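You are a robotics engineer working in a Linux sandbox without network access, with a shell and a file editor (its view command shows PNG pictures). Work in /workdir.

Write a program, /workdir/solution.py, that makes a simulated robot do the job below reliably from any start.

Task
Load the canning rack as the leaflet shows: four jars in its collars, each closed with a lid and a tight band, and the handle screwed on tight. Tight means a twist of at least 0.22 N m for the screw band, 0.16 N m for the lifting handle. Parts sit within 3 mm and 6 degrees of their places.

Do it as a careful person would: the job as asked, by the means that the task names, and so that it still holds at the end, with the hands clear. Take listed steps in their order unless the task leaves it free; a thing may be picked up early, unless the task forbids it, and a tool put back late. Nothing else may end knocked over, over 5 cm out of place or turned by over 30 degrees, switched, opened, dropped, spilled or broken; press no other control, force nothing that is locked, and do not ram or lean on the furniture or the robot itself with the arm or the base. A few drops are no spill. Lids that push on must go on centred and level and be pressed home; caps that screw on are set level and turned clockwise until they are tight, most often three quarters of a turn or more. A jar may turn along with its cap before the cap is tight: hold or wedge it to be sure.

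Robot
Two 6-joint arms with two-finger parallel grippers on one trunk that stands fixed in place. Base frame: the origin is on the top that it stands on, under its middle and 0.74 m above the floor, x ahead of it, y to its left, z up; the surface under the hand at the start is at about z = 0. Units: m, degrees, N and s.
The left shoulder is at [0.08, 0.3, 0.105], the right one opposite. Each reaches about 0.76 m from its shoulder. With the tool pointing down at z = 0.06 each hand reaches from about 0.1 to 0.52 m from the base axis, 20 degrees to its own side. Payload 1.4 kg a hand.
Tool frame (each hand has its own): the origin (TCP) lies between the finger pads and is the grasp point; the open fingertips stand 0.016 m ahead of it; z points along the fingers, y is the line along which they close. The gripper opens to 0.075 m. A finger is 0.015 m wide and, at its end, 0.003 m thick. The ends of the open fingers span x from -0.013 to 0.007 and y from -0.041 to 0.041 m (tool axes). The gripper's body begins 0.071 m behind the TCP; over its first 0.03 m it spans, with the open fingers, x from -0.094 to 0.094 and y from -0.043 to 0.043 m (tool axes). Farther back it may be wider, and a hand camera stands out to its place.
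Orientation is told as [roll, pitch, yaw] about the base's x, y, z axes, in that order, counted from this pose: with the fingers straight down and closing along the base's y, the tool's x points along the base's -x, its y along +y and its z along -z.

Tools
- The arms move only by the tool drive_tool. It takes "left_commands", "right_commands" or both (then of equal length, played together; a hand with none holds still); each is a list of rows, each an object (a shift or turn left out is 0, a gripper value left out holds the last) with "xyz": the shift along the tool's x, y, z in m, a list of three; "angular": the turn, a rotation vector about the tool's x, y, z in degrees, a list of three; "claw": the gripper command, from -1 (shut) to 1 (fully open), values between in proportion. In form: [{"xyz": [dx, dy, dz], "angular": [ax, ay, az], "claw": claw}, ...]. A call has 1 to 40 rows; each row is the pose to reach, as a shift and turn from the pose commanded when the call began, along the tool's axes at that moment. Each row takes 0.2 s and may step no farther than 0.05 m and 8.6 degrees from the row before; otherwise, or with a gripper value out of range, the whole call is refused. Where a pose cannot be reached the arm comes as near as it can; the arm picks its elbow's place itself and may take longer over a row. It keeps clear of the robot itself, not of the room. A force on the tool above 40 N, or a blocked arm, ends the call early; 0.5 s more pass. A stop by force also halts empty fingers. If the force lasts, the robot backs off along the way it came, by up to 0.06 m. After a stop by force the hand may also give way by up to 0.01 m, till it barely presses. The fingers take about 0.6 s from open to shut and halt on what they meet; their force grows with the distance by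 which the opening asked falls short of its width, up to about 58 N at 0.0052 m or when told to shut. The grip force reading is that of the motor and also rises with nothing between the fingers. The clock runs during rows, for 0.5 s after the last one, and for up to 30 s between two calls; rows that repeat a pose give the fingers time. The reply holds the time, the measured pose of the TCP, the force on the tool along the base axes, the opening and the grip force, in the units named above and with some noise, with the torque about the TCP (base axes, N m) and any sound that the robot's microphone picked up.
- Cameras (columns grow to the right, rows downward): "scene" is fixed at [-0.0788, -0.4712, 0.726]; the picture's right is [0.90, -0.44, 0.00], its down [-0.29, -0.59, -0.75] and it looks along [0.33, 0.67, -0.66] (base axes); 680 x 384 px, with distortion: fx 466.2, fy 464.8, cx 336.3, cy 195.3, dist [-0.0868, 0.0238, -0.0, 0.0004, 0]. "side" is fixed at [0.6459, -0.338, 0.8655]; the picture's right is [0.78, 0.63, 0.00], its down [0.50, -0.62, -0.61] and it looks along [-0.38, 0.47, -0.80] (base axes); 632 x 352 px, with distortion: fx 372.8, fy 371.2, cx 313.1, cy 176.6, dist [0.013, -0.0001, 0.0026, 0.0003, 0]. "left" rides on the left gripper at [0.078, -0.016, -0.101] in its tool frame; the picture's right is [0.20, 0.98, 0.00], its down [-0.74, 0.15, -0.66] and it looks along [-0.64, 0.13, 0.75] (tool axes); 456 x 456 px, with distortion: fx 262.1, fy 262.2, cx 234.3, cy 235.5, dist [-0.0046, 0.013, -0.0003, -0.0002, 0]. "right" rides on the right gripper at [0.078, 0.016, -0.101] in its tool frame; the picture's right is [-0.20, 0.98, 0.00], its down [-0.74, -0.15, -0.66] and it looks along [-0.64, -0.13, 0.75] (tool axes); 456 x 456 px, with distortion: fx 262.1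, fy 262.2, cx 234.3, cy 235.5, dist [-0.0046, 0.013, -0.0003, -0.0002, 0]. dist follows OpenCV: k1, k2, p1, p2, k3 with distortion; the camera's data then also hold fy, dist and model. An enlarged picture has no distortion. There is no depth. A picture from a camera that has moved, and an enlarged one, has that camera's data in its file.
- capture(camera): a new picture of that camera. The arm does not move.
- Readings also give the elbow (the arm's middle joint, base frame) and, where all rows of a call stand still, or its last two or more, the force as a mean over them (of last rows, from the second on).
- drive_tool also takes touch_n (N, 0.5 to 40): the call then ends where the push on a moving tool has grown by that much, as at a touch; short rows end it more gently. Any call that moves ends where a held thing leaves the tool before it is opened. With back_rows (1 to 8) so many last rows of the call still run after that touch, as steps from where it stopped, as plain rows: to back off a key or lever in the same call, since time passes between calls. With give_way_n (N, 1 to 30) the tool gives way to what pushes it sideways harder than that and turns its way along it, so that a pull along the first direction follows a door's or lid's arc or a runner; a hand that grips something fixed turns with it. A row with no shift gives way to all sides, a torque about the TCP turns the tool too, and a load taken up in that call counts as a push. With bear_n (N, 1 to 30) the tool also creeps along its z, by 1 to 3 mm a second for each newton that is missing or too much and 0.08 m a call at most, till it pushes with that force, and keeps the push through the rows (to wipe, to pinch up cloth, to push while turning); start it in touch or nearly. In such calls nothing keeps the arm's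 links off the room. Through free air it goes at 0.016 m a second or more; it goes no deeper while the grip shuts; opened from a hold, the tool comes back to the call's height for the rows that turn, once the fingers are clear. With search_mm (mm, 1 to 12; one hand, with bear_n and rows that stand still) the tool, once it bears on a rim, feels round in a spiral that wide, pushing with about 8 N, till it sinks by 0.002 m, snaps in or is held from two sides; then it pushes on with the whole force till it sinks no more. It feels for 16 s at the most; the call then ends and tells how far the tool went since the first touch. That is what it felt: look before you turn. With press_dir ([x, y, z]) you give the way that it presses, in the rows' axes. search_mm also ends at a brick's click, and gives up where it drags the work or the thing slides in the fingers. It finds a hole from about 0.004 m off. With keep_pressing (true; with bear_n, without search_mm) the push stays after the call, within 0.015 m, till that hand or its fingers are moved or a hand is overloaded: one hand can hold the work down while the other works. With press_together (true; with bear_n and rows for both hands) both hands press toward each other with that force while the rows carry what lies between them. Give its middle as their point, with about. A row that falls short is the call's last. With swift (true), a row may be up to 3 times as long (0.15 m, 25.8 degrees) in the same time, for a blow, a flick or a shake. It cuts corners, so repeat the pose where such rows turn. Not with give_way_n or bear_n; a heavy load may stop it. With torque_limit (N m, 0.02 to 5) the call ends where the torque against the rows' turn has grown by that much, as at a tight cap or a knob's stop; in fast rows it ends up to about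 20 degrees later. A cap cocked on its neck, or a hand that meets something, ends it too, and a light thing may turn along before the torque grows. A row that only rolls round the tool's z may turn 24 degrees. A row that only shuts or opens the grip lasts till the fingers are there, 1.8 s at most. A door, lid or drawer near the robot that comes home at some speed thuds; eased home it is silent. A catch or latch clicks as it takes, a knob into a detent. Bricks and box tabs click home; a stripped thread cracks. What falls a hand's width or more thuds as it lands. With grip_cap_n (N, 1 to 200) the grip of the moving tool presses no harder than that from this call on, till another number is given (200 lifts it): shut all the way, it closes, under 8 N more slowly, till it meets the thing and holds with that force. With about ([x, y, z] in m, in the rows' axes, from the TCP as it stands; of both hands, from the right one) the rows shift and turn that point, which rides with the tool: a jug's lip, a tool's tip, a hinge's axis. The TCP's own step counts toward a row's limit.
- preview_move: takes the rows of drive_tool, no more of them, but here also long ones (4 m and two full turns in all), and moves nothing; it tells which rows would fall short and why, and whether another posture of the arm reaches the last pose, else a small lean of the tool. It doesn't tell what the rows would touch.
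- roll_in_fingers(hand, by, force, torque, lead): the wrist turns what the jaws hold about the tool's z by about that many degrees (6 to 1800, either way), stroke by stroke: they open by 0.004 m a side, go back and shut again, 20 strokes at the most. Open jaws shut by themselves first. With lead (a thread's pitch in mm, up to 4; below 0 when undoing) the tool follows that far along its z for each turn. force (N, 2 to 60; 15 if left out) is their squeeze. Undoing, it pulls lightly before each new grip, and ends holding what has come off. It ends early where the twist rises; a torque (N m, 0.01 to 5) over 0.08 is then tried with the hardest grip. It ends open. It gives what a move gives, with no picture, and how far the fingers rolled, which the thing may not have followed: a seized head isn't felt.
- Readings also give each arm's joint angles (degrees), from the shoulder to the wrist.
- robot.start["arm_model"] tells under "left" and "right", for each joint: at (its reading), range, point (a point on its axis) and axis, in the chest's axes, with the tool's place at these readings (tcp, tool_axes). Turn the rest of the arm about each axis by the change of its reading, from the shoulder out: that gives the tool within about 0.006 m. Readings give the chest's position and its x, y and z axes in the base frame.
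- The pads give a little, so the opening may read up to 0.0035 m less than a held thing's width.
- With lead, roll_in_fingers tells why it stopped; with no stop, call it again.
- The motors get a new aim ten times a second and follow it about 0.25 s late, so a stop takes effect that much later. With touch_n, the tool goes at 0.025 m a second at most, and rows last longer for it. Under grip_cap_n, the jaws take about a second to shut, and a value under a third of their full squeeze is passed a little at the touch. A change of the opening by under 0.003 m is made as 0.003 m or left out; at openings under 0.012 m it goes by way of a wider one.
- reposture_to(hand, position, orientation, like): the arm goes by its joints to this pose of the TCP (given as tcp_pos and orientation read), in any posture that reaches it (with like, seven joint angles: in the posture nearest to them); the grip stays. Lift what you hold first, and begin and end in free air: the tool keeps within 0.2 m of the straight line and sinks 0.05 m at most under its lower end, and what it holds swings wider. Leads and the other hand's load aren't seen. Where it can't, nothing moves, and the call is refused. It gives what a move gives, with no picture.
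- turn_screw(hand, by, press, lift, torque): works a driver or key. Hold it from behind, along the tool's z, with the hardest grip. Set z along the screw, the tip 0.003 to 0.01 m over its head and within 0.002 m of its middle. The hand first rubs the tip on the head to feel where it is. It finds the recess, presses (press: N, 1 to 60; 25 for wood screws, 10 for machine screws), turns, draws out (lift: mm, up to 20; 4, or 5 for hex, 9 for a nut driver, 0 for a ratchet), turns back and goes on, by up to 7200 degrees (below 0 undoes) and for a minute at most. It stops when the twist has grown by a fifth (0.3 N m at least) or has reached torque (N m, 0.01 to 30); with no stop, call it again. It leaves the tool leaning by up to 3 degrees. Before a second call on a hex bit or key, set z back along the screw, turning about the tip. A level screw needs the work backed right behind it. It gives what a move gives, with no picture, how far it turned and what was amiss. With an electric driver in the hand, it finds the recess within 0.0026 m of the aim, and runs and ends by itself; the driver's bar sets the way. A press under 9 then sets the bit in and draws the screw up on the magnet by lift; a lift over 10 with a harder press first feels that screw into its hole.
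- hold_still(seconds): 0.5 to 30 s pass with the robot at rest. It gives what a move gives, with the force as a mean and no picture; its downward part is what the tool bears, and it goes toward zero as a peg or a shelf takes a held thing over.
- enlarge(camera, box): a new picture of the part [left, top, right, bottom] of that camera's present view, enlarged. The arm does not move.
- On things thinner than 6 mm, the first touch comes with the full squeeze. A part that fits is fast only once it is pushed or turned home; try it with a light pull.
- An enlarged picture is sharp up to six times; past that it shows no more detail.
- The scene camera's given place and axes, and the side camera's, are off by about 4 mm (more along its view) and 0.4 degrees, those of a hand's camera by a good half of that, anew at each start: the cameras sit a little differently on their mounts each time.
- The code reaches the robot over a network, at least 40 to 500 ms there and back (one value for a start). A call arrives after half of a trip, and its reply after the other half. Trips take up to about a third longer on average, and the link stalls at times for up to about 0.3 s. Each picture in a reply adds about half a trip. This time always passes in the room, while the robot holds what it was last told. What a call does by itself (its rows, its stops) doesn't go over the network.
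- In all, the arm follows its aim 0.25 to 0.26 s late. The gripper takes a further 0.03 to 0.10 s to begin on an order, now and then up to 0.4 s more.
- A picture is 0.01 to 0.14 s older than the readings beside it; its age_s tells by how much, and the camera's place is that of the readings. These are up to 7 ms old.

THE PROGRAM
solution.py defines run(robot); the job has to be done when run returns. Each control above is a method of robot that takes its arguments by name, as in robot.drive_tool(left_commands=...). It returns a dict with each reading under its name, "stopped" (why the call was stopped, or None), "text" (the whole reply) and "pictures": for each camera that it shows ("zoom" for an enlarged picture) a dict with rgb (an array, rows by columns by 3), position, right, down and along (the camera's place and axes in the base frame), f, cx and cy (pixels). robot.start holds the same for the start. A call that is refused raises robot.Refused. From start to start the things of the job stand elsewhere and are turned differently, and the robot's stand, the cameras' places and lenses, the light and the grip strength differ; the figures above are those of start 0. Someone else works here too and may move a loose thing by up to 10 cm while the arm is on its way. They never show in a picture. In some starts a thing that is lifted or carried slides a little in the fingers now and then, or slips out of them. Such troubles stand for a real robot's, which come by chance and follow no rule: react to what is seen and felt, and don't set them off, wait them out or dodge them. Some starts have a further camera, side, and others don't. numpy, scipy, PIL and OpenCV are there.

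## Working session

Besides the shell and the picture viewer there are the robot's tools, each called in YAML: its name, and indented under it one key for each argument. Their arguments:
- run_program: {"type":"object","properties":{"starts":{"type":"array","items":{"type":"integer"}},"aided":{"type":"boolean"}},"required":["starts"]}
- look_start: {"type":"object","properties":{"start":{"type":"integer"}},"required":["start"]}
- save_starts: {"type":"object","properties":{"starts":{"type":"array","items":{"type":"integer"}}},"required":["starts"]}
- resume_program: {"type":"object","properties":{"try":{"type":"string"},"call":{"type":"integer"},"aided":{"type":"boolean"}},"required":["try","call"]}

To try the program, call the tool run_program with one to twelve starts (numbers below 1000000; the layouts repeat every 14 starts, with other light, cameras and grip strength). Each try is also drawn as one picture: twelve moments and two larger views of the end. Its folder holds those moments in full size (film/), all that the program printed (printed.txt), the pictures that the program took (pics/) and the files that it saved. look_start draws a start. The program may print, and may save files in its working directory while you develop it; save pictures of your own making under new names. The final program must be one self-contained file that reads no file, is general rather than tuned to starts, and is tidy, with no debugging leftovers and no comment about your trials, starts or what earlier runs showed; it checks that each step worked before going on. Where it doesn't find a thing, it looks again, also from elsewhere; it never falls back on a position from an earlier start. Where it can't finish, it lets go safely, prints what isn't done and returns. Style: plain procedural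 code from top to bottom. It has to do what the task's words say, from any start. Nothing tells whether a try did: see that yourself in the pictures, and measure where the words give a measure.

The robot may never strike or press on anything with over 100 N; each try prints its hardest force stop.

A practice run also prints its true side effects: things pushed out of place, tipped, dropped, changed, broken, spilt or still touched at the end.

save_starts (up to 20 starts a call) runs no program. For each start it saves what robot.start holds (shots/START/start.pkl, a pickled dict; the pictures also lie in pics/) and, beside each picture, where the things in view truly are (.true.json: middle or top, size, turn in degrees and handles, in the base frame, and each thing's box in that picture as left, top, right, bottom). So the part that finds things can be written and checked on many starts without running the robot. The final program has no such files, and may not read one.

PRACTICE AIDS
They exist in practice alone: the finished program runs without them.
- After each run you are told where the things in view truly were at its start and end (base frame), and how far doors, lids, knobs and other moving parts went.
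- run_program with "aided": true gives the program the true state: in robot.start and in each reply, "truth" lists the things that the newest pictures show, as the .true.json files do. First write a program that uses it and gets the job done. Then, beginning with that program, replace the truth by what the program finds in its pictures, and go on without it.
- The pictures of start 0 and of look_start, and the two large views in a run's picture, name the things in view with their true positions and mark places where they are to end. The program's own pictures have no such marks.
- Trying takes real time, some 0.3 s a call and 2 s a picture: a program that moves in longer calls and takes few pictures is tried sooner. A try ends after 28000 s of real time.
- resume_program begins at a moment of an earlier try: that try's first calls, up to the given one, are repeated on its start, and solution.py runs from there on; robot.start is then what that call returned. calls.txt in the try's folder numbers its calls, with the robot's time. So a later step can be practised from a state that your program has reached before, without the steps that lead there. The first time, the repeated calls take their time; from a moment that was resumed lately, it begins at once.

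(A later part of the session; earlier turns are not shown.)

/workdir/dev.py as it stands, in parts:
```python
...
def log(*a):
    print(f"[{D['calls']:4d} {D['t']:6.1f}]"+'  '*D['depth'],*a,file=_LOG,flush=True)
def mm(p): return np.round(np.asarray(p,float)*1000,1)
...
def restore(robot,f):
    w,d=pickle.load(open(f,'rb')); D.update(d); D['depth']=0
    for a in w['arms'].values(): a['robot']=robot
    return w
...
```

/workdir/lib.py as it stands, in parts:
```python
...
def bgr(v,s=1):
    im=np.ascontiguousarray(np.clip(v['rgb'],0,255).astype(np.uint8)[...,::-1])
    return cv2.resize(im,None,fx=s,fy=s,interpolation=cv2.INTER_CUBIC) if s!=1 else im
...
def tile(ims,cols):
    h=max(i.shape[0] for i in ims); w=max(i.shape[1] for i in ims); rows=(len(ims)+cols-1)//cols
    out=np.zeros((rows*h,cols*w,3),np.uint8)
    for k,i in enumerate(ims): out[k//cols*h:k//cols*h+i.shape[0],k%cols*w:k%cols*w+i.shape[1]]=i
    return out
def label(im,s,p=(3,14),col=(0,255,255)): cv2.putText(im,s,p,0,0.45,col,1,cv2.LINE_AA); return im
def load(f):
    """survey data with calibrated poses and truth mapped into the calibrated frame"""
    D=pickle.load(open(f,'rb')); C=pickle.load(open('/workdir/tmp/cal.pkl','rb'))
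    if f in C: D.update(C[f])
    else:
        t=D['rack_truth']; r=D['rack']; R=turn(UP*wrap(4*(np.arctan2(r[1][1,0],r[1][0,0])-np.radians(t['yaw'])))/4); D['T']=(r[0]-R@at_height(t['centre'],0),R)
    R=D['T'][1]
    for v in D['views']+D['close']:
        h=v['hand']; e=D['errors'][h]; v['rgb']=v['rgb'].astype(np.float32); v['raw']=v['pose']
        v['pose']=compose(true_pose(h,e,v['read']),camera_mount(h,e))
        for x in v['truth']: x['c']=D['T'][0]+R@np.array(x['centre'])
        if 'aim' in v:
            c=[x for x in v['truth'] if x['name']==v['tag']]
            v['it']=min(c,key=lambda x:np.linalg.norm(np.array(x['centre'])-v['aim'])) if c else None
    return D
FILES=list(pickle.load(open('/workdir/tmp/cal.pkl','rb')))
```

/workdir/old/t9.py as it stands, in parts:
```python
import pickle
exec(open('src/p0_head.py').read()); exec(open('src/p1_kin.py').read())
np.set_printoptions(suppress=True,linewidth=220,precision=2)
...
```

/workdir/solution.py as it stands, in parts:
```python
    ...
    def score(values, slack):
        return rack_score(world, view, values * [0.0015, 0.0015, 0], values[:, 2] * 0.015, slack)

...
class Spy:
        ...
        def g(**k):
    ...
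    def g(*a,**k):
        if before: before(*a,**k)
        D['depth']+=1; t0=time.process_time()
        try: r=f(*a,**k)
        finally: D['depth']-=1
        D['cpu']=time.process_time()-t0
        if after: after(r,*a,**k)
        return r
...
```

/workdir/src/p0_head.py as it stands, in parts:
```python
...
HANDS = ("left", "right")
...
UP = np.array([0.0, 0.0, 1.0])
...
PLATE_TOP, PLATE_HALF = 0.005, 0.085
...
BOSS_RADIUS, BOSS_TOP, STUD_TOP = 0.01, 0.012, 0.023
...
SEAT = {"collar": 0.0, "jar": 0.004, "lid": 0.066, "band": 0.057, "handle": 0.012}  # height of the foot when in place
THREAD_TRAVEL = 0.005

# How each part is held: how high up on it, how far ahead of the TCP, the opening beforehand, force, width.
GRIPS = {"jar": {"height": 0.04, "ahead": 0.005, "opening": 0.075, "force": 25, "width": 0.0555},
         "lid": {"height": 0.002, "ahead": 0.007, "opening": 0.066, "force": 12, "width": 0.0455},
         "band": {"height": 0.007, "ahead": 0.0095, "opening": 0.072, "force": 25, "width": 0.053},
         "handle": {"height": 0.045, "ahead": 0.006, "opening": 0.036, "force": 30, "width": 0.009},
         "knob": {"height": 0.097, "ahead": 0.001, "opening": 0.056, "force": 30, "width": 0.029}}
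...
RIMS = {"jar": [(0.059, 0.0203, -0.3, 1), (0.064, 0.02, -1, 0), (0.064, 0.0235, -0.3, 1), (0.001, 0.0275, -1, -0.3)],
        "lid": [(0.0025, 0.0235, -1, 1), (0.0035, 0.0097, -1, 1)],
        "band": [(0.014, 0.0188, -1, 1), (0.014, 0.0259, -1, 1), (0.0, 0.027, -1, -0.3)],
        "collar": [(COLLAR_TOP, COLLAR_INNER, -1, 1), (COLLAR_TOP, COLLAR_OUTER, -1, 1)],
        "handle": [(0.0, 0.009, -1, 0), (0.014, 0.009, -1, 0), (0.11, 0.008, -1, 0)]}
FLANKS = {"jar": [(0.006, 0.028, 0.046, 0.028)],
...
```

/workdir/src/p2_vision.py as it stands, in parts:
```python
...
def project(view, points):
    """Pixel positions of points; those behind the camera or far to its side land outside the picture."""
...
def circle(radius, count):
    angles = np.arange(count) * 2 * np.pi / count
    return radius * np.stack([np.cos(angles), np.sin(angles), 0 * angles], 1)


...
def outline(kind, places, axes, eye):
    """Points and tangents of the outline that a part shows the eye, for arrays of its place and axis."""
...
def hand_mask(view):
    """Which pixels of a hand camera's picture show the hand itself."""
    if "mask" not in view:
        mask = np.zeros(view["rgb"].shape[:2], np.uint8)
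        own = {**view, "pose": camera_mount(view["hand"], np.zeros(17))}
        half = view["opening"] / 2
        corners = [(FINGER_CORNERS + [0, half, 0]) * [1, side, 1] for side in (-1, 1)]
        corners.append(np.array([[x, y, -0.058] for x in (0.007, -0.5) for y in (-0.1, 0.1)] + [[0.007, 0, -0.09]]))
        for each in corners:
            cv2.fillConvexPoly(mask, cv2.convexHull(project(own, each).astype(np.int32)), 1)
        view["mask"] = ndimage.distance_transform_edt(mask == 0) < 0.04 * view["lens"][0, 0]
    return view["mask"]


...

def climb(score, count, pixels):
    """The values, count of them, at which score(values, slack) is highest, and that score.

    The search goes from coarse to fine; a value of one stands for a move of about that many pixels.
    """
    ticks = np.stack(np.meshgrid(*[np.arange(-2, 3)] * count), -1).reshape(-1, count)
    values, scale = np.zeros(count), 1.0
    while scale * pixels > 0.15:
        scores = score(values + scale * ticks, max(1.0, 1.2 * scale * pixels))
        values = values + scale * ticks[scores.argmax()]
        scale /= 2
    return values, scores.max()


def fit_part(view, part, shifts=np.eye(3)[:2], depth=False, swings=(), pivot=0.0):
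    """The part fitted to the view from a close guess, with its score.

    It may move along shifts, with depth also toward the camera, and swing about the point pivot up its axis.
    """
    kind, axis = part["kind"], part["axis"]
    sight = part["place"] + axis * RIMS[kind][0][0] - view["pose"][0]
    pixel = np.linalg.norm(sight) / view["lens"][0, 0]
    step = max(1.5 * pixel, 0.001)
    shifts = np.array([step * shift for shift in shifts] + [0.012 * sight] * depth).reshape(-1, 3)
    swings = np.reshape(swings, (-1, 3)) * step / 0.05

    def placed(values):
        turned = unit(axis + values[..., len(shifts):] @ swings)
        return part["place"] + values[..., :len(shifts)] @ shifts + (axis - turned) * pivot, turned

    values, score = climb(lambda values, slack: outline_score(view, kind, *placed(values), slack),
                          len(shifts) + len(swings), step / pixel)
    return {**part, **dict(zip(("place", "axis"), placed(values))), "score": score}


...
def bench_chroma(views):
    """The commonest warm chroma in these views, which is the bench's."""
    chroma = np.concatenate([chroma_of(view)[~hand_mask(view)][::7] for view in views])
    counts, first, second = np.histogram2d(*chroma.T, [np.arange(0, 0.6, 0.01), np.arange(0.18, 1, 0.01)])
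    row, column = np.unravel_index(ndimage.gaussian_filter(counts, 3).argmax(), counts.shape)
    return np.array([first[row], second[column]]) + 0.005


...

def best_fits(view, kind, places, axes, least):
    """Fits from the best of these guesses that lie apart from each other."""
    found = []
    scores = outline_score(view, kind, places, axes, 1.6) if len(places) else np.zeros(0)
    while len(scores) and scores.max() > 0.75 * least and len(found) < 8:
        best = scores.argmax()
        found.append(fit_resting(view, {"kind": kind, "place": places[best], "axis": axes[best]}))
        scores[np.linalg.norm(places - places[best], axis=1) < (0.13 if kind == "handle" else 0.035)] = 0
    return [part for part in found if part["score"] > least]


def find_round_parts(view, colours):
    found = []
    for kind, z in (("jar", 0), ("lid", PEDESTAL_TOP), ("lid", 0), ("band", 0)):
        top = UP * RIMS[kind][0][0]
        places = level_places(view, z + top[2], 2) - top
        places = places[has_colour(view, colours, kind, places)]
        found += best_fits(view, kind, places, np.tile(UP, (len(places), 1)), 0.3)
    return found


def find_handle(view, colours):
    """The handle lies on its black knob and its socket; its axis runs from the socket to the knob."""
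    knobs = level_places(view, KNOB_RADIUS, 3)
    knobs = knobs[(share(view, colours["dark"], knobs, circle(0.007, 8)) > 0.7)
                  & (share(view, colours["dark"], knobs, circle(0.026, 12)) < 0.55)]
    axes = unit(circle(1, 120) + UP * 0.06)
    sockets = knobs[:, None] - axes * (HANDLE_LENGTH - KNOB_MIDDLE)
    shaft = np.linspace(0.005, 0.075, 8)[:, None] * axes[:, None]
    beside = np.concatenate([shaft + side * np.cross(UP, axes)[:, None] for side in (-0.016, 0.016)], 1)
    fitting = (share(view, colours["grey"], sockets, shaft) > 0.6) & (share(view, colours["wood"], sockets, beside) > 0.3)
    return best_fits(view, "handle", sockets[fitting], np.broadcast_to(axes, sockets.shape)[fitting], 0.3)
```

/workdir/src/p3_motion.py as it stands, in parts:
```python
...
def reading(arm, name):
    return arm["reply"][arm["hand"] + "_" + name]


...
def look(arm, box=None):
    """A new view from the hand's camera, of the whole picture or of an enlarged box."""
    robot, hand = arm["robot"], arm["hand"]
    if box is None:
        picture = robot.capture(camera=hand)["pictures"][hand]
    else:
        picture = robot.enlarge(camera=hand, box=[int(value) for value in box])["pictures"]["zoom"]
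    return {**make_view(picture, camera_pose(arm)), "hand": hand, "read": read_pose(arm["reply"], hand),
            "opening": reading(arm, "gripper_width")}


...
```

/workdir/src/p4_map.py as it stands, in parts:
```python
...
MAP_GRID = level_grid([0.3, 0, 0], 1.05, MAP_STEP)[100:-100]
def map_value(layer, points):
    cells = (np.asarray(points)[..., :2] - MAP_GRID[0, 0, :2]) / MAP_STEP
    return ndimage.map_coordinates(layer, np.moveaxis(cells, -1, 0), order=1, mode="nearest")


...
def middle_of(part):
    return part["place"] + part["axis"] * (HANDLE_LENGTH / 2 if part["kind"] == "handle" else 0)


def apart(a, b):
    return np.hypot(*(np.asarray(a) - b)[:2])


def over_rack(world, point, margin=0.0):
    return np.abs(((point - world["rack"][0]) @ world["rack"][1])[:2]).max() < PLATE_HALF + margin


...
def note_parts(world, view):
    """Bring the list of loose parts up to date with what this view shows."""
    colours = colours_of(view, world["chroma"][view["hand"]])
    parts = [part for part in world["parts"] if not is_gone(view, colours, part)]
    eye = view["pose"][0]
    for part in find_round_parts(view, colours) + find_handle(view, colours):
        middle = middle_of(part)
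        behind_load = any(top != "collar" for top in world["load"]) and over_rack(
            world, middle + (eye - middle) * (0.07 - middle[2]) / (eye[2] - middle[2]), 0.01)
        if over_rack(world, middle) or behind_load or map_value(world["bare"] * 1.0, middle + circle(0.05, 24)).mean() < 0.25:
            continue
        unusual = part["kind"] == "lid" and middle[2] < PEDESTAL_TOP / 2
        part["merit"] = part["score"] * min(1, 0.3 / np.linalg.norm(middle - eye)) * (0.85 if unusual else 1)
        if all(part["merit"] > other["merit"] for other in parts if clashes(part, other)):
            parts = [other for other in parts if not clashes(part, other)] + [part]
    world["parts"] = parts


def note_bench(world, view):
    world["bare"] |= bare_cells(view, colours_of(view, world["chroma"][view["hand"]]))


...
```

View /workdir/runs/030_start5/film.png

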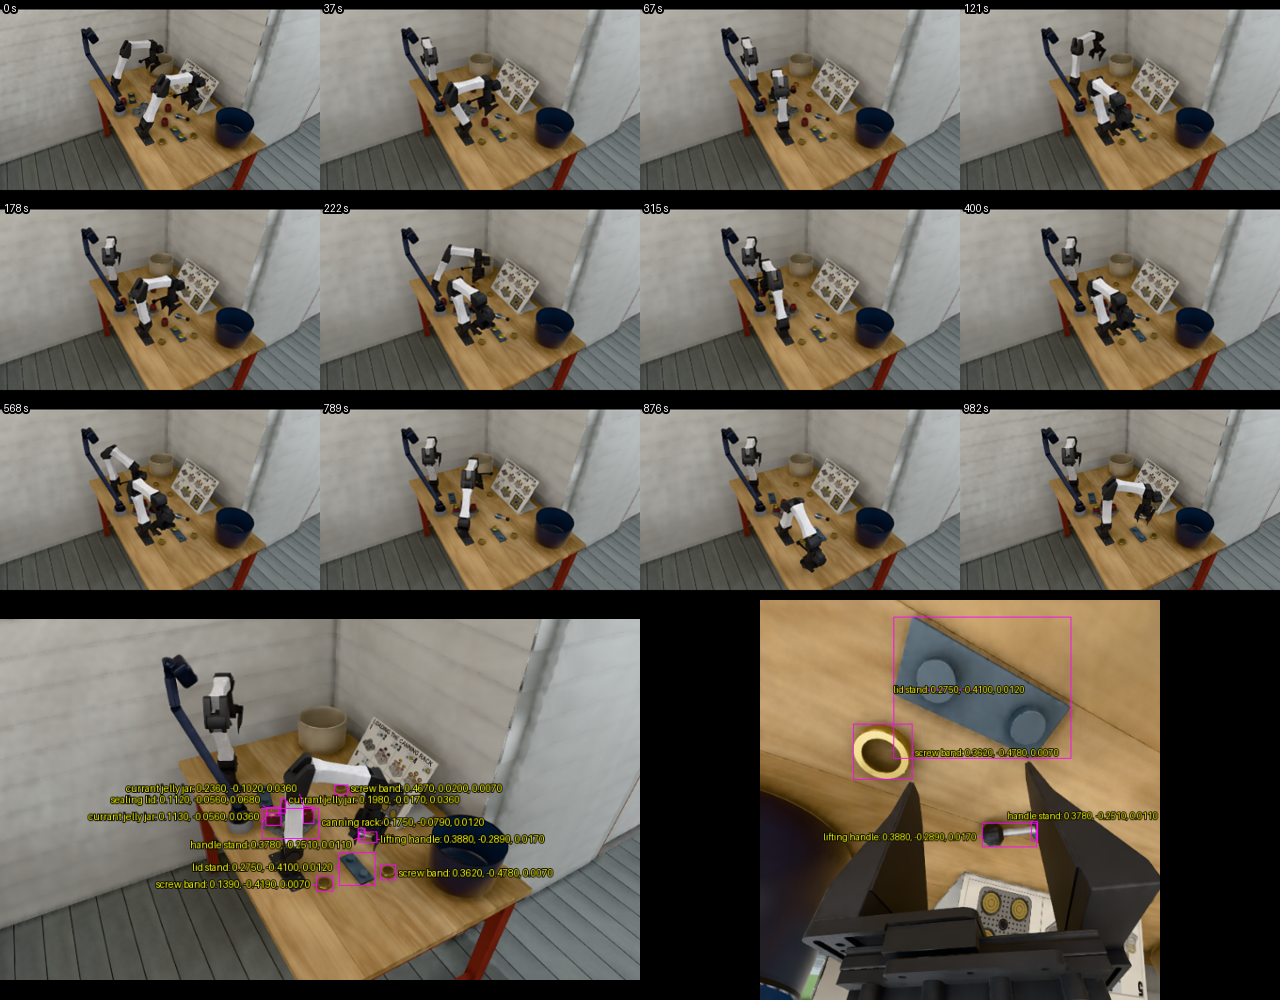

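```bash
cd /workdir; grep -v "STOP drive_tool {'touch_n" runs/030_start3/log.txt | awk '/errand lid/{f=1} f' | cut -c1-190 | sed 's/  */ /g' | head -75
```

```text
[ 215 342.8] errand lid [282.4 540.4 24. ] l [282.4 540.4 33. ] q [41. 22. 99. 60. 1. 46.] lean 0 slot 1 cpu 5.2
[ 220 356.1] fit lid@[281.2 538.9 24.5] sc 0.75 err [-3.2 1.4 0.5] tilt 0 yaw -100.0 moved [-0.2 -0.7 0.5]
[ 228 367.3] pick_up True l [282.1 538.6 116.8] q [41. 19. 84. 78. 1. 45.] lean 0 F [-0.6, -0.7, -1.1] M [0.01, -0.02, 0.02] w 0.0456 g 9.8
[ 230 370.8] track_rack [252.5 247.3 0. ] [ 0. -0.2]
[ 231 370.8] fit jar@[213.8 299.1 4. ] sc 0.52 err [-0.7 -0.4 0. ] tilt 0 yaw -91.0 moved [-0.1 -0.2 0. ]
[ 232 373.2] held [-0.1 0.3 9.1]
[ 233 373.2] fit lid@[211.4 300.6 108.4] sc 0.44 err [-1.1 0. 1.4] tilt 0 yaw -83.0 moved [-1.7 -0.5 1.2]
[ 233 373.2] held [1.6 0.3 7.9]
[ 234 374.8] lower to l [215.3 299.3 73.9] q [ 2. -14. 129. 67. 1. -10.] lean 0
[ 240 381.8] left 3.0 l [215.2 298.6 76.9] q [ 2. -15. 128. 67. 1. -10.] lean 0 F [-0.9, 0.0, 2.3] M [0.03, -0.04, -0.04] w 0.0456 g 9.8
[ 243 384.5] fit lid@[214.3 299. 66.7] sc 0.72 err [-0.1 0.5 0.7] tilt 0 yaw -83.0 moved [-0.4 -0.1 0.7]
[ 243 384.5] sits True
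[ 243 384.5] put_in_slot True
[ 243 384.5] CKPT 243 ['jar', 'lid', 'jar', 'jar']
[ 243 384.5] errand lid [293. -34.4 24. ] l [293. -34.4 33. ] q [-49. 33. 83. 65. 2. -86.] lean 0 slot 2 cpu 5.1
[ 248 397.6] fit lid@[292.9 -31.8 24. ] sc 0.75 err [ 3.4 1.7 -0. ] tilt 0 yaw -102.0 moved [0.4 0.8 0. ]
[ 256 409.0] pick_up True l [293. -31.8 117.1] q [-49. 32. 65. 84. 2. -85.] lean 0 F [3.3, -3.8, 1.6] M [-0.02, -0.05, 0.01] w 0.0456 g 14.8
[ 258 412.2] track_rack [253.2 247.3 0. ] [ 0.7 -0.2]
[ 259 412.2] fit jar@[201.6 209.5 4. ] sc 0.48 err [1.2 1. 0. ] tilt 0 yaw -99.0 moved [0.3 0.9 0. ]
[ 260 414.6] held [ 0.8 -0.5 8.7]
[ 261 414.6] fit lid@[199.7 207.8 107.4] sc 0.33 err [ 2.2 -0.7 -2.6] tilt 1 yaw -177.0 moved [ 1.1 0.6 -2.4]
[ 261 414.6] held [ 0.3 0.6 11.1]
[ 262 416.2] lower to l [201.5 208.8 77.1] q [-33. -11. 125. 67. 2. 4.] lean 0
[ 268 423.1] left 5.7 l [200.6 207.7 82.8] q [-33. -11. 124. 68. 2. 4.] lean 0 F [0.4, 0.3, 0.4] M [-0.03, 0.04, 0.03] w 0.0456 g 14.2
[ 271 426.6] track_rack [252.7 247.1 0. ] [ 0.2 -0.4]
[ 272 426.6] fit jar@[200.4 208.7 4. ] sc 0.47 err [1. 0.2 0. ] tilt 0 yaw -99.0 moved [-0.3 0.2 0. ]
[ 273 428.9] held [ 0.3 0.6 11.1]
[ 274 428.9] fit lid@[197.6 208.2 111.2] sc 0.40 err [ 0.2 -0.4 1.2] tilt 1 yaw -144.0 moved [-1.7 -0.3 3.9]
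[ 274 428.9] held [2. 0.3 7.2]
[ 275 430.5] lower to l [202.4 208.3 73.2] q [-27. -12. 127. 66. 2. -22.] lean 0
[ 280 436.1] settle left 1.4
[ 281 437.1] left 9.6 l [200.6 207.4 82.8] q [-27. -12. 125. 69. 2. -22.] lean 0 F [-0.5, 1.0, 1.2] M [0.01, 0.03, 0.0] w 0.0456 g 14.6
[ 284 441.6] track_rack [252.3 246.4 0. ] [-0.2 -1.1]
[ 285 441.6] fit jar@[200.1 208.3 4. ] sc 0.51 err [ 0.7 -0.2 0. ] tilt 0 yaw -100.0 moved [0.2 0.1 0. ]
[ 286 444.0] held [2. 0.3 7.2]
[ 287 444.0] fit lid@[201.1 211. 108.6] sc 0.37 err [-0.4 -0.5 0.6] tilt 1 yaw 152.0 moved [ 0.1 -0.4 -0.7]
[ 287 444.0] held [1.6 0.2 7.9]
[ 288 445.6] lower to l [200.6 206.8 73.9] q [-40. -12. 127. 66. 2. 29.] lean 0
[ 294 452.4] left 8.8 l [199.3 207.3 82.8] q [-40. -12. 125. 69. 2. 29.] lean 0 F [-0.8, 1.5, 0.4] M [-0.03, 0.07, -0.04] w 0.0456 g 14.1
[ 297 457.5] track_rack [250.6 248.3 0. ] [-0.9 0.8]
[ 298 457.5] fit jar@[199. 209.4 4. ] sc 0.50 err [0.6 0.9 0. ] tilt 0 yaw -100.0 moved [0.1 0.2 0. ]
[ 299 459.7] held [1.6 0.2 7.9]
[ 300 459.7] fit lid@[200.1 209.7 109.7] sc 0.38 err [ 0.6 -0.8 0.7] tilt 1 yaw -112.0 moved [-0.1 0.2 0.2]
[ 300 459.7] held [1.6 0.4 7.7]
[ 301 461.3] lower to l [200.6 209.9 73.7] q [-21. -16. 130. 67. 1. -48.] lean 0
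[ 307 467.9] left 8.9 l [200.7 209.1 82.7] q [-21. -16. 128. 69. 2. -48.] lean 0 F [0.2, -0.3, 0.3] M [-0.04, 0.01, 0.03] w 0.0456 g 13.8
[ 308 469.4] set_aside
[ 310 475.3] lower to l [ 60.4 601.5 7.7] q [ 89. 20. 107. 53. 1. 3.] lean 0
[ 316 483.2] left 8.0 l [ 59.9 600.3 15.7] q [ 89. 19. 107. 55. 1. 3.] lean 0 F [0.2, -2.4, 1.1] M [-0.01, -0.04, 0.02] w 0.0456 g 14.5
[ 319 486.5] put_in_slot False
[ 319 486.5] CKPT 319 ['jar', 'lid', 'jar', 'jar']
[ 319 486.5] errand lid [ 59.4 599.5 0. ] l [ 59.4 599.5 16.8] q [ 89. 19. 107. 55. 1. 3.] lean 0 slot 3 cpu 4.2
[ 324 497.0] fit lid@[ 59. 598.9 1.2] sc 0.75 err [-5.5 -0.6 1.2] tilt 0 yaw -53.0 moved [-0.1 -1.5 1.2]
[ 332 508.4] pick_up True l [ 58.7 601.1 118.7] q [89. 15. 88. 78. 1. 3.] lean 0 F [0.5, -2.1, -1.1] M [0.03, 0.0, 0.01] w 0.0456 g 14.2
[ 334 512.9] track_rack [251.2 248.6 0. ] [-0.3 1.1]
[ 335 512.9] fit jar@[290.3 196.8 4. ] sc 0.54 err [0.9 1.3 0. ] tilt 0 yaw -41.0 moved [0.3 0. 0. ]
[ 336 515.1] held [-0.8 0.2 14.9]
[ 337 515.1] fit lid@[288.3 198.4 111.2] sc 0.44 err [-0.2 0.9 1.2] tilt 0 yaw -168.0 moved [-0.9 0.4 1.7]
[ 337 515.1] held [ 0.3 0.2 13.2]
[ 338 516.7] lower to l [290.5 196.5 79.2] q [-25. 8. 107. 67. 1. 4.] lean 0
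[ 344 523.6] left 3.7 l [289.2 196.7 82.9] q [-25. 7. 107. 68. 1. 3.] lean 0 F [-1.0, -0.4, 0.2] M [-0.01, 0.03, 0.02] w 0.0456 g 14.5
[ 347 526.3] fit lid@[289.8 195.8 66.2] sc 0.77 err [0.3 1.3 0.2] tilt 0 yaw -168.0 moved [-0.5 0. 0.2]
[ 347 526.3] sits True
[ 347 526.3] put_in_slot True
[ 347 526.3] CKPT 347 ['jar', 'lid', 'jar', 'lid']
[ 347 526.3] errand lid [294.9 622.6 24. ] l [294.9 622.6 33. ] q [47. 35. 78. 67. 1. 61.] lean 0 slot 0 cpu 2.6
[ 352 536.5] fit lid@[293.4 622.7 24.2] sc 0.73 err [-5.1 3.2 0.2] tilt 0 yaw -100.0 moved [0.2 0. 0.2]
[ 358 545.5] pick_up True l [285.6 614.6 116. ] q [48. 31. 66. 83. 1. 62.] lean 0 F [3.0, 3.3, 1.1] M [0.02, -0.02, 0.01] w 0.0462 g 8.1
[ 360 549.7] track_rack [251.9 247.3 0. ] [ 0.4 -0.2]
[ 361 549.7] fit jar@[303.9 284.9 4. ] sc 0.53 err [-0.5 0.4 0. ] tilt 0 yaw 25.0 moved [-0.4 -0.5 0. ]
[ 362 551.8] held [ 0.5 -0.5 8.8]
[ 363 551.8] fit lid@[304.4 288.3 110.4] sc 0.43 err [-1.1 1.8 1.4] tilt 1 yaw -92.0 moved [0.1 0.8 0.8]
[ 363 551.8] held [0.5 0.4 8. ]
[ 364 553.3] lower to l [304.4 284.5 74. ] q [ -4. 6. 110. 65. 1. 3.] lean 0
[ 370 560.1] left 8.7 l [304.1 284.2 82.7] q [ -4. 6. 108. 68. 1. 2.] lean 0 F [-1.8, 1.0, -0.4] M [0.04, 0.04, 0.04] w 0.0462 g 8.1
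```

```bash
cd /workdir; grep -c "left the tool" runs/030_start3/log.txt; grep -n "errand band" runs/030_start3/log.txt | cut -c1-120; grep -v "STOP drive_tool {'touch_n" runs/030_start3/log.txt | awk '/errand band/{f=1} f' | cut -c1-190 | sed 's/  */ /g' | head -48; grep -E "wedge" runs/030_start3/log.txt | cut -c1-190 | sed 's/  */ /g'; ls -la --time-style=full-iso runs/030_start*/log.txt runs/030_start*/ckpt | grep -E "log|pkl" | awk '{print $7,$9}' | cut -c1-8,19- | tr '\n' ' '
```

```text
0
275:[ 541  792.7] errand band [ 352.2 -213.4   -0. ] r [ 347.9 -214.6   16.8] q [ 17.  -4. 135.  20.   2.  -4.] lean 28 
324:[ 642  957.8] errand band [265.8 445.7  -0. ] l [265.8 445.7  16.8] q [ 34.  11. 118.  53.   1.   3.] lean 0 slot 1 
356:[ 711 1080.3] errand band [145.2  23.1   0. ] l [145.2  23.1  16.8] q [-72.  19. 107.  55.   2.   4.] lean 0 slot 3 
388:[ 792 1216.9] errand band [466.7 548.2   0. ] l [463.  550.6  16.8] q [35. 42. 71. 57. 27. 69.] lean 28 slot 0 cpu 1
393:[ 823 1266.9] errand band [399.3 601.4   0. ] l [399.3 601.4  16.8] q [  46.   41.   73.   67.    1. -104.] lean 0 s
[ 541 792.7] errand band [ 352.2 -213.4 -0. ] r [ 347.9 -214.6 16.8] q [ 17. -4. 135. 20. 2. -4.] lean 28 slot 2 cpu 4.9
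[ 547 806.2] fit band@[ 351.4 -213.1 -3.7] sc 0.59 err [ 1. 0.4 -3.7] tilt 0 yaw -132.0 moved [ 2.8 0.6 -3.7]
[ 553 815.8] pick_up True r [ 322.4 -221.8 119.7] q [ 17. -16. 121. 47. 1. -4.] lean 28 F [1.2, 0.3, 1.2] M [0.02, -0.01, -0.02] w 0.0532 g 20.8
[ 555 820.1] track_rack [252.1 246.6 0. ] [ 0.6 -0.9]
[ 556 820.1] fit lid@[199.5 209. 66. ] sc 0.65 err [1. 0.5 0. ] tilt 0 yaw 174.0 moved [-0.1 0.4 0. ]
[ 557 822.2] held [ 5. -0.4 20.4]
[ 558 822.2] fit band@[194.6 200.7 99. ] sc 0.53 err [1.1 2.2 0. ] tilt 1 yaw -73.0 moved [-1.6 1.5 -0.2]
[ 558 822.2] held [ 4.3 1.6 21. ]
[ 559 823.7] lower to r [199.4 202.6 82.6] q [75. 41. 58. 52. 1. -4.] lean 28
[ 565 830.2] left 12.7 r [199.6 202.8 95.2] q [75. 41. 54. 55. 1. -4.] lean 28 F [-0.7, -0.5, -1.0] M [-0.03, 0.02, 0.0] w 0.0532 g 21.4
[ 568 833.9] track_rack [253.2 247.5 0. ] [1.8 0. ]
[ 569 833.9] fit lid@[201.3 210.3 66. ] sc 0.54 err [2.8 1.8 0. ] tilt 0 yaw 174.0 moved [0.5 0.9 0. ]
[ 570 836.2] held [ 4.3 1.6 21. ]
[ 571 836.2] fit band@[190. 200.9 103.5] sc 0.53 err [ 0.5 2.4 -0.5] tilt 1 yaw -105.0 moved [-0. -0.1 0. ]
[ 571 836.2] held [ 4.3 1.5 20.9]
[ 572 837.8] lower to r [197.9 205.1 82.5] q [78. 46. 49. 60. 16. 27.] lean 28
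[ 578 844.5] left 13.2 r [198.8 205.5 95.7] q [77. 46. 45. 63. 16. 27.] lean 28 F [0.1, -2.5, -0.4] M [0.04, -0.05, -0.02] w 0.0532 g 20.5
[ 581 849.0] track_rack [251. 246.4 0. ] [-0.5 -1.1]
[ 582 849.0] fit lid@[199.2 208.2 66. ] sc 0.47 err [ 0.7 -0.3 0. ] tilt 0 yaw 174.0 moved [0.3 0.4 0. ]
[ 583 851.1] held [ 4.3 1.5 20.9]
[ 584 851.1] fit band@[203.5 197.2 101.3] sc 0.51 err [-1. 1.7 0.3] tilt 1 yaw -41.0 moved [-0.1 0.2 -0.1]
[ 584 851.1] held [ 4.3 1.5 21.2]
[ 585 852.6] lower to r [202.5 202.7 82.7] q [ 72. 45. 50. 60. -15. -36.] lean 28
[ 591 860.1] left 0.6 r [202.1 204. 83.3] q [ 72. 45. 50. 59. -15. -36.] lean 29 F [1.4, 2.6, 2.3] M [-0.03, 0.04, 0.0] w 0.0529 g 25.9
[ 594 862.8] fit band@[200.5 208.7 63.4] sc 0.73 err [1. 0.2 1.4] tilt 0 yaw -39.0 moved [ 0.3 -1.5 1.4]
[ 594 862.8] sits True
[ 594 862.8] put_in_slot True
[ 594 862.8] CKPT 594 ['lid', 'lid', 'band', 'lid']
[ 594 862.8] turner left [ 96.4 -153.6]
[ 597 870.3] fit band@[200.2 208. 62. ] sc 0.62 err [ 0.7 -0.5 0. ] tilt 0 yaw -39.0 moved [1.3 0.2 0. ]
[ 598 871.8] lower to l [200.2 208. 77.5] q [ -20. -27. 136. 73. 2. -112.] lean 0
[ 602 876.9] left -1.3 l [199.2 208.6 76.2] q [ -20. -28. 136. 73. 2. -113.] lean 0 F [1.7, 0.6, 1.1] M [0.02, 0.02, -0.01] w 0.0675 g 0.1
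[ 603 876.9] fit band@[200.2 208.1 62.4] sc 0.64 err [ 0.7 -0.4 0.4] tilt 0 yaw -39.0 moved [-0. 0. 0.4]
[ 607 881.5] settle left 1.3
[ 610 892.8] turned l [200.7 209.8 69.1] q [-47. -26. 137. 70. 2. 110.] lean 0 F [-3.2, -1.7, 12.3] M [-0.08, -0.05, 0.1] w 0.0516 g 26.6
[ 612 901.3] turned l [202.6 206.5 66.8] q [ -19. -27. 139. 69. 2. -111.] lean 1 F [0.6, 0.7, 0.3] M [-0.03, -0.03, 0.0] w 0.0678 g 0.1
[ 613 901.3] fit band@[200.4 209.3 59.5] sc 0.62 err [-0.1 -0.2 -0.5] tilt 0 yaw 71.0 moved [ 0.2 1.2 -0.1]
[ 618 914.6] turned l [201.1 210. 68.7] q [-47. -25. 137. 70. 2. 110.] lean 1 F [-2.0, -1.7, 11.9] M [-0.2, -0.1, 0.13] w 0.0527 g 25.7
[ 620 923.0] turned l [203.3 208.5 66.1] q [ -20. -28. 139. 69. 1. -112.] lean 1 F [0.8, -0.9, 0.9] M [-0.02, -0.02, -0.06] w 0.0678 g 0.1
[ 621 923.0] fit band@[198.9 209.4 56.9] sc 0.58 err [ 0.4 -0.1 -0.1] tilt 0 yaw -175.0 moved [-1.5 0.1 -0.1]
[ 626 932.8] turned l [198.2 209.2 68.8] q [-31. -11. 127. 65. 2. -4.] lean 1 F [1.3, -2.1, 12.0] M [0.16, -0.06, 0.1] w 0.0532 g 20.7
[ 628 937.9] turned l [200.4 205. 66.6] q [ -20. -28. 139. 69. 3. -112.] lean 1 F [0.7, -0.1, 0.1] M [-0.02, -0.03, -0.03] w 0.0683 g 0.1
[ 629 937.9] fit band@[199.2 207.9 57.2] sc 0.63 err [-0.2 -0.6 0.2] tilt 0 yaw 70.0 moved [ 0.4 -1.5 0.2]
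[ 640 955.1] wedge 0.38 l [198.6 205.8 68.9] q [-20. -18. 133. 67. 2. -65.] lean 1 F [0.6, 0.3, 4.9] M [-0.06, -0.01, 0.07] w 0.0527 g 53.5
[ 642 957.8] screwed
[ 642 957.8] CKPT 642 ['lid', 'lid', 'band', 'lid']
[ 642 957.8] errand band [265.8 445.7 -0. ] l [265.8 445.7 16.8] q [ 34. 11. 118. 53. 1. 3.] lean 0 slot 1 cpu 3.6
[ 647 967.5] fit band@[263.9 446.8 -0.3] sc 0.69 err [-2.6 1.3 -0.3] tilt 0 yaw -2.0 moved [-0.6 0.4 -0.3]
[ 640 955.1] wedge 0.38 l [198.6 205.8 68.9] q [-20. -18. 133. 67. 2. -65.] lean 1 F [0.6, 0.3, 4.9] M [-0.06, -0.01, 0.07] w 0.0527 g 53.5
[ 709 1077.6] wedge 0.32 l [213.7 296.6 70.7] q [ 13. -21. 134. 68. 2. -60.] lean 1 F [-0.5, 0.6, 5.8] M [-0.03, -0.19, 0.02] w 0.0513 g 53.3
[ 790 1214.2] wedge 0.31 l [289.6 189. 70.9] q [-16. 1. 116. 64. 3. -65.] lean 1 F [-1.6, 0.4, 1.0] M [-0.13, -0.06, 0.06] w 0.0516 g 53.7
[ 892 1390.0] wedge 0.36 l [306. 279.5 69.7] q [ 4. -0. 117. 64. 2. -64.] lean 1 F [1.4, 0.6, 5.7] M [-0.07, -0.12, 0.01] w 0.0516 g 50.7
09:16:03 runs/030_start3/log.txt 09:02:25 runs/030_start5/log.txt 08:36:56 100.pkl 08:38:01 127.pkl 08:39:03 151.pkl 08:40:32 187.pkl 08:41:34 215.pkl 08:42:42 243.pkl 08:45:44 319.pkl 08:46:53 347.pkl 08:49:46 419.pkl 08:50:57 446.pkl 08:53:57 516.pkl 08:55:09 541.pkl 08:57:40 594.pkl 09:00:58 642.pkl 09:01:55 666.pkl 09:05:56 711.pkl 09:07:08 739.pkl 08:35:55 75.pkl 09:10:35 792.pkl 09:10:51 799.pkl 09:12:42 846.pkl 08:37:17 107.pkl 08:38:15 135.pkl 08:38:40 143.pkl 08:39:32 165.pkl 08:41:21 212.pkl 08:42:54 251.pkl 08:46:31 301.pkl 08:48:21 331.pkl 08:51:16 378.pkl 08:54:16 430.pkl 08:55:37 453.pkl 08:56:13 456.pkl 08:59:28 521.pkl 09:00:39 544.pkl 09:00:54 546.pkl 09:01:07 548.pkl 09:01:21 550.pkl 09:01:39 552.pkl 09:01:48 554.pkl 09:01:56 556.pkl 09:02:08 558.pkl 09:02:23 560.pkl 08:36:14 82.pkl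 
```

```bash
cd /workdir
cat > fits.py <<'EOF'
# usage: fits.py out.png kind run_dir... [--calls a,b]
import sys; from lib import *
out,kind=sys.argv[1:3]; ims=[]
for d in sys.argv[3:]:
    d,_,cs=d.partition(':'); cs=[int(c) for c in cs.split(',') if c]
    for f in sorted(glob.glob(f'runs/{d}/views/*_fit.pkl')):
        n=int(f.split('/')[-1][:4])
        if cs and n not in cs: continue
        v=pickle.load(open(f,'rb')); p=v['part']
        if kind!='any' and p['kind']!=kind: continue
        im=bgr(v); s=420/im.shape[0]; im=cv2.resize(im,None,fx=s,fy=s,interpolation=cv2.INTER_CUBIC)
        pts,_=outline(p['kind'],p['place'],p['axis'],v['pose'][0])
        for u in (project(v,pts)+0.5)*s-0.5: cv2.circle(im,tuple(int(x*16) for x in u),20,(0,255,0),-1,cv2.LINE_AA,4)
        ims.append(label(im,f"{n} {p['kind']} {p['score']:.2f}"))
cv2.imwrite(out,tile(ims,min(3,len(ims))))
EOF
python3 fits.py tmp/a.png any 030_start3:233,337,558,220 030_start5:87,97
```

```text
(no output)
```

View /workdir/tmp/a.png

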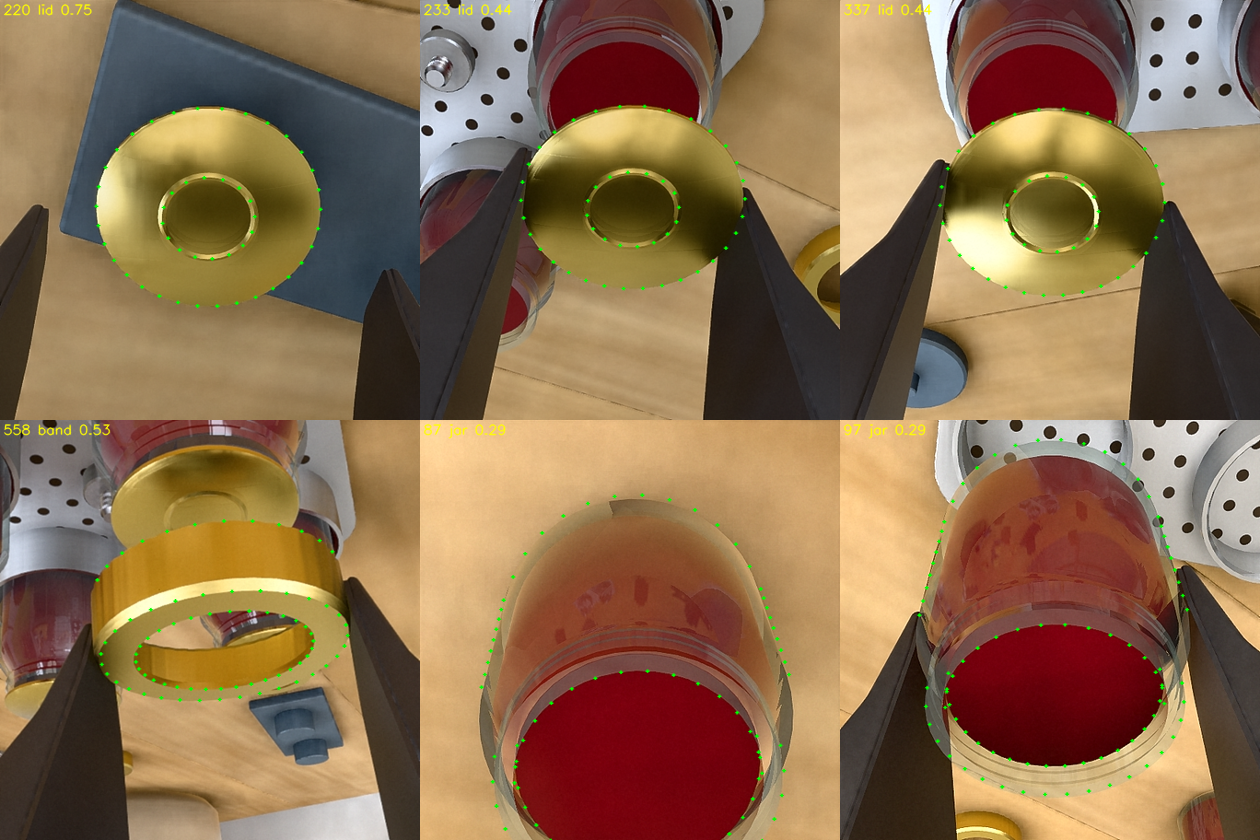

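```bash
cd /workdir; cat > t36.py <<'EOF'
from lib import *
import multiprocessing as mp
NAMES={'jar':'currant jelly jar','lid':'sealing lid','band':'screw band','handle':'lifting handle'}
def job(f):
    D=load(f); V=D['views']
    w={'rack':D['rack'],'parts':[],'load':['collar']*4,'bare':np.zeros(MAP_GRID.shape[:2],bool),'chroma':{h:bench_chroma([v for v in V if v['hand']==h]) for h in HANDS}}
    for v in V: v.setdefault('opening',0.075); note_bench(w,v)
    for v in V: note_parts(w,v)
    T=[x for v in V+D['close'] for x in v['truth']]; out=[]
    for p in w['parts']:
        real=any(x['name']==NAMES[p['kind']] and apart(x['c'],middle_of(p))<0.012 for x in T)
        out.append((p['kind'],real,round(p['score'],2),round(p['merit'],2)))
    return out
with mp.Pool(2) as P: R=sum(P.map(job,FILES),[])
for k in NAMES:
    print(k,'real',len([r for r in R if r[0]==k and r[1]]),sorted((float(r[2]),float(r[3])) for r in R if r[0]==k and r[1])[:8])
    print(k,'ghost',sorted(((float(r[2]),float(r[3])) for r in R if r[0]==k and not r[1]),reverse=True)[:10])
EOF
time python3 t36.py
```

```text
jar real 44 [(0.31, 0.31), (0.31, 0.31), (0.34, 0.34), (0.4, 0.4), (0.41, 0.41), (0.43, 0.42), (0.44, 0.37), (0.47, 0.47)]
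jar ghost []
lid real 44 [(0.49, 0.47), (0.55, 0.55), (0.59, 0.59), (0.59, 0.59), (0.6, 0.6), (0.62, 0.62), (0.62, 0.62), (0.63, 0.63)]
lid ghost [(0.54, 0.43), (0.53, 0.46), (0.47, 0.34), (0.45, 0.37), (0.45, 0.36), (0.45, 0.32), (0.43, 0.24), (0.4, 0.28), (0.39, 0.28), (0.38, 0.25)]
band real 43 [(0.47, 0.47), (0.48, 0.44), (0.61, 0.61), (0.63, 0.42), (0.66, 0.47), (0.66, 0.66), (0.67, 0.67), (0.68, 0.63)]
band ghost [(0.31, 0.17)]
handle real 11 [(0.45, 0.42), (0.47, 0.47), (0.52, 0.52), (0.55, 0.54), (0.56, 0.56), (0.56, 0.56), (0.62, 0.62), (0.62, 0.62)]
handle ghost [(0.47, 0.24), (0.42, 0.35), (0.41, 0.31), (0.41, 0.29), (0.41, 0.22), (0.4, 0.32), (0.4, 0.32), (0.4, 0.27), (0.39, 0.33), (0.39, 0.29)]
real	1m9.235s
user	1m54.904s
sys	0m11.368s
```

```bash
cd /workdir; cat > t37.py <<'EOF'
from lib import *
import multiprocessing as mp
NAMES={'jar':'currant jelly jar','lid':'sealing lid','band':'screw band','handle':'lifting handle'}
def job(f):
    D=load(f); V=D['views']
    w={'rack':D['rack'],'parts':[],'load':['collar']*4,'bare':np.zeros(MAP_GRID.shape[:2],bool),'chroma':{h:bench_chroma([v for v in V if v['hand']==h]) for h in HANDS}}
    for v in V: v.setdefault('opening',0.075); note_bench(w,v)
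    for v in V:
        note_parts(w,v)
        for p in w['parts']: p.setdefault('view',v)
    T=[x for v in V+D['close'] for x in v['truth']]; out=[]
    for p in w['parts']:
        real=any(x['name']==NAMES[p['kind']] and apart(x['c'],middle_of(p))<0.012 for x in T)
        if not real and p['score']>0.38:
            v=p['view']; im=bgr(v); pts,_=outline(p['kind'],p['place'],p['axis'],v['pose'][0]); U=project(v,pts)
            for u in U: cv2.circle(im,tuple(int(x) for x in u),1,(0,255,0),-1)
            c=np.clip(U.mean(0),80,376).astype(int); im=cv2.resize(im[c[1]-80:c[1]+80,c[0]-80:c[0]+80],None,fx=1.3,fy=1.3)
            out.append((p['score'],label(im,f"{p['kind']} {p['score']:.2f} {p['merit']:.2f} {map_value(w['bare']*1.0,middle_of(p)+circle(0.05,24)).mean():.2f}")))
    return out
with mp.Pool(2) as P: R=sum(P.map(job,FILES),[])
R.sort(key=lambda r:-r[0]); cv2.imwrite('tmp/a.png',tile([r[1] for r in R[:18]],6))
EOF
time python3 t37.py
```

```text
real	1m5.411s
user	1m49.976s
sys	0m9.589s
```

View /workdir/tmp/a.png

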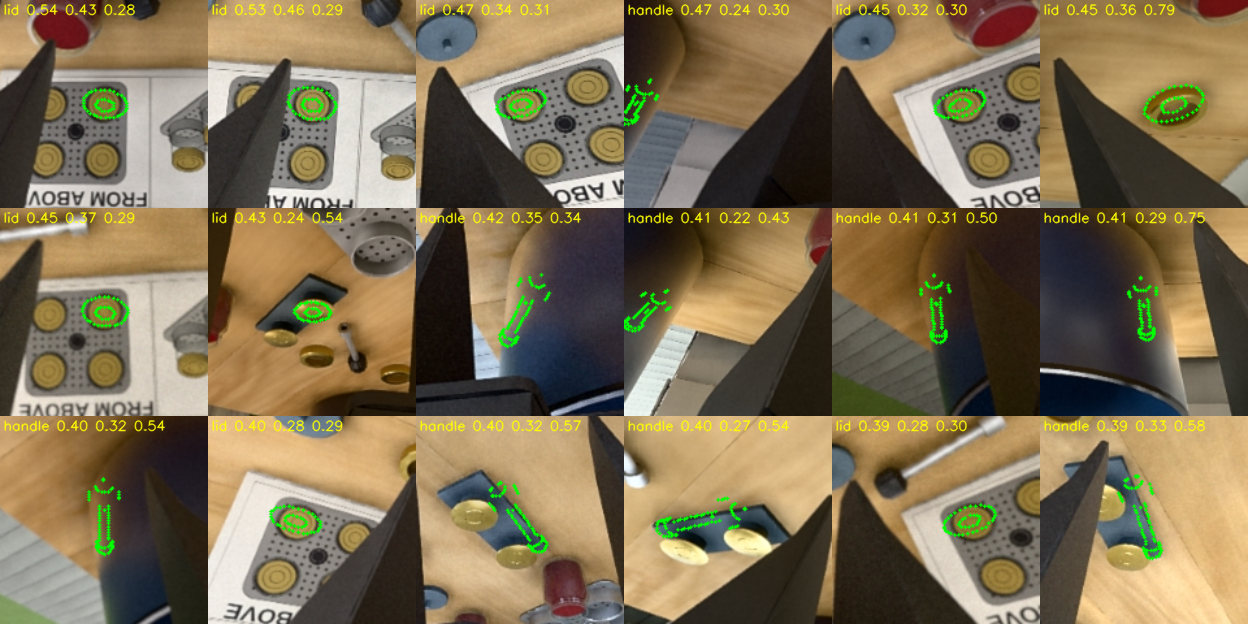

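```bash
cd /workdir; grep -l search_mm runs/*/solution.py old/* 2>/dev/null | head; grep -h -A3 "search_mm" runs/02[1-5]*/log.txt 2>/dev/null | head -5; ls runs/030_start3 | head -20
python3 - <<'EOF'
import re
def sub(f,a,b,n=1):
    s=open(f).read(); assert s.count(a)>=1,(f,a); open(f,'w').write(s.replace(a,b) if n==0 else s.replace(a,b,n))
f='src/p0_head.py'
sub(f,'''"lid": {"height": 0.002, "ahead": 0.007,''','''"lid": {"height": 0.002, "ahead": 0.0105,''')
sub(f,'''"ahead": 0.006, "opening": 0.036, "force": 30''','''"ahead": 0.006, "opening": 0.03, "force": 30''')
sub(f,'''"lid": [(0.0025, 0.0235, -1, 1), (0.0035, 0.0097, -1, 1)],''','''"lid": [(0.0033, 0.0235, -1, 1), (0.0043, 0.0097, -1, 1)],''')
sub(f,'''        "handle": [(0.0, 0.009, -1, 0),''','''        "stud": [(BOSS_TOP, BOSS_RADIUS, -1, 1), (PLATE_TOP, BOSS_RADIUS, -1, -0.3), (STUD_TOP, 0.0033, -1, 1)],
        "handle": [(0.0, 0.009, -1, 0),''')
sub(f,'''THREAD_TRAVEL = 0.005
''','''THREAD_TRAVEL = 0.005
LEAST_SCORE = {"jar": 0.3, "lid": 0.45, "band": 0.4, "handle": 0.43}
''')
f='src/p2_vision.py'
sub(f,'''    """Which pixels of a hand camera's picture show the hand itself."""''','''    """Which pixels of a hand camera's picture show the hand itself or what it holds."""''')
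sub(f,'''        for each in corners:
''','''        if view["held"]:
            corners.append(outline(view["held"]["kind"], view["held"]["place"], view["held"]["axis"], own["pose"][0])[0])
        for each in corners:
''')
sub(f,'''def climb(score, count, pixels):
    """The values, count of them, at which score(values, slack) is highest, and that score.

    The search goes from coarse to fine; a value of one stands for a move of about that many pixels.
    """''','''def climb(score, count, pixels, least_slack=1.0):
    """The values, count of them, at which score(values, slack) is highest, and that score.

    The search goes from coarse to fine; a value of one stands for a move of about that many pixels.
    """''')
sub(f,'''    while scale * pixels > 0.15:
        scores = score(values + scale * ticks, max(1.0, 1.2 * scale * pixels))''','''    while scale * pixels > 0.15 * least_slack:
        scores = score(values + scale * ticks, max(least_slack, 1.2 * scale * pixels))''')
sub(f,'''depth=False, swings=(), pivot=0.0):
    """The part fitted to the view from a close guess, with its score.
''','''depth=False, swings=(), pivot=0.0, doubt=0.004):
    """The part fitted to the view from a guess that is off by doubt at most, with its score.
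''')
sub(f,'''step = max(1.5 * pixel, 0.001)''','''step = max(1.5 * pixel, doubt / 4)''')
sub(f,'''len(shifts) + len(swings), step / pixel)''','''len(shifts) + len(swings), step / pixel, max(1.0, 0.0003 / pixel))''')
sub(f,'''def best_fits(view, kind, places, axes, least):''','''def best_fits(view, kind, places, axes):''')
sub(f,'''scores.max() > 0.75 * least and''','''scores.max() > 0.225 and''')
sub(f,'''if part["score"] > least]''','''if part["score"] > LEAST_SCORE[kind]]''')
sub(f,'''np.tile(UP, (len(places), 1)), 0.3)''','''np.tile(UP, (len(places), 1)))''')
sub(f,'''sockets.shape)[fitting], 0.3)''','''sockets.shape)[fitting])''')
f='src/p3_motion.py'
sub(f,'''"opening": reading(arm, "gripper_width")}''','''"opening": reading(arm, "gripper_width"), "held": arm["held"]}''')
f='src/p4_map.py'
sub(f,'''        if over_rack(world, middle) or behind_load or map_value(world["bare"] * 1.0, middle + circle(0.05, 24)).mean() < 0.25:
            continue''','''        bench_around = map_value(world["bare"] * 1.0, middle + circle(0.05, 24)).mean()
        if over_rack(world, middle) or behind_load or bench_around < (0.4 if part["kind"] == "lid" else 0.25):
            continue''')
EOF
sed -i "s/v\['raw'\]=v\['pose'\]/v['raw']=v['pose']; v.setdefault('held',None); v.setdefault('opening',0.075)/" lib.py
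cat > t38.py <<'EOF'
from lib import *
NAMES={'jar':'currant jelly jar','lid':'sealing lid','band':'screw band','handle':'lifting handle'}
R={}
for f in sorted(glob.glob('runs/030_start*/views/*_fit.pkl'))[::2]:
    v=pickle.load(open(f,'rb')); v['rgb']=v['rgb'].astype(np.float32); v['held']=None; g=v['guess']; old=v['part']
    depth=abs(old['place'][2]-g['place'][2])>1e-9
    p=fit_part(v,g,depth=depth); k=p['kind']
    d=np.linalg.norm(g['place']-v['pose'][0]); held=g['place'][2]>0.08
    R.setdefault((k,held,depth),[]).append((old['score'],p['score'],*(1000*(p['place']-old['place']))))
for k,r in R.items(): r=np.array(r); print(k,len(r),'old',np.sort(r[:,0])[[0,len(r)//2]],'new',np.sort(r[:,1])[[0,len(r)//2]],'shift',r[:,2:].mean(0),r[:,2:].std(0))
EOF
python3 t38.py
```

```text
calls.txt
ckpt
film
film.png
log.txt
pics
printed.txt
solution.py
viewsTraceback (most recent call last):
  File "/workdir/t38.py", line 7, in <module>
    p=fit_part(v,g,depth=depth); k=p['kind']
  File "<string>", line 284, in fit_part
TypeError: can't multiply sequence by non-int of type 'numpy.bool'
```

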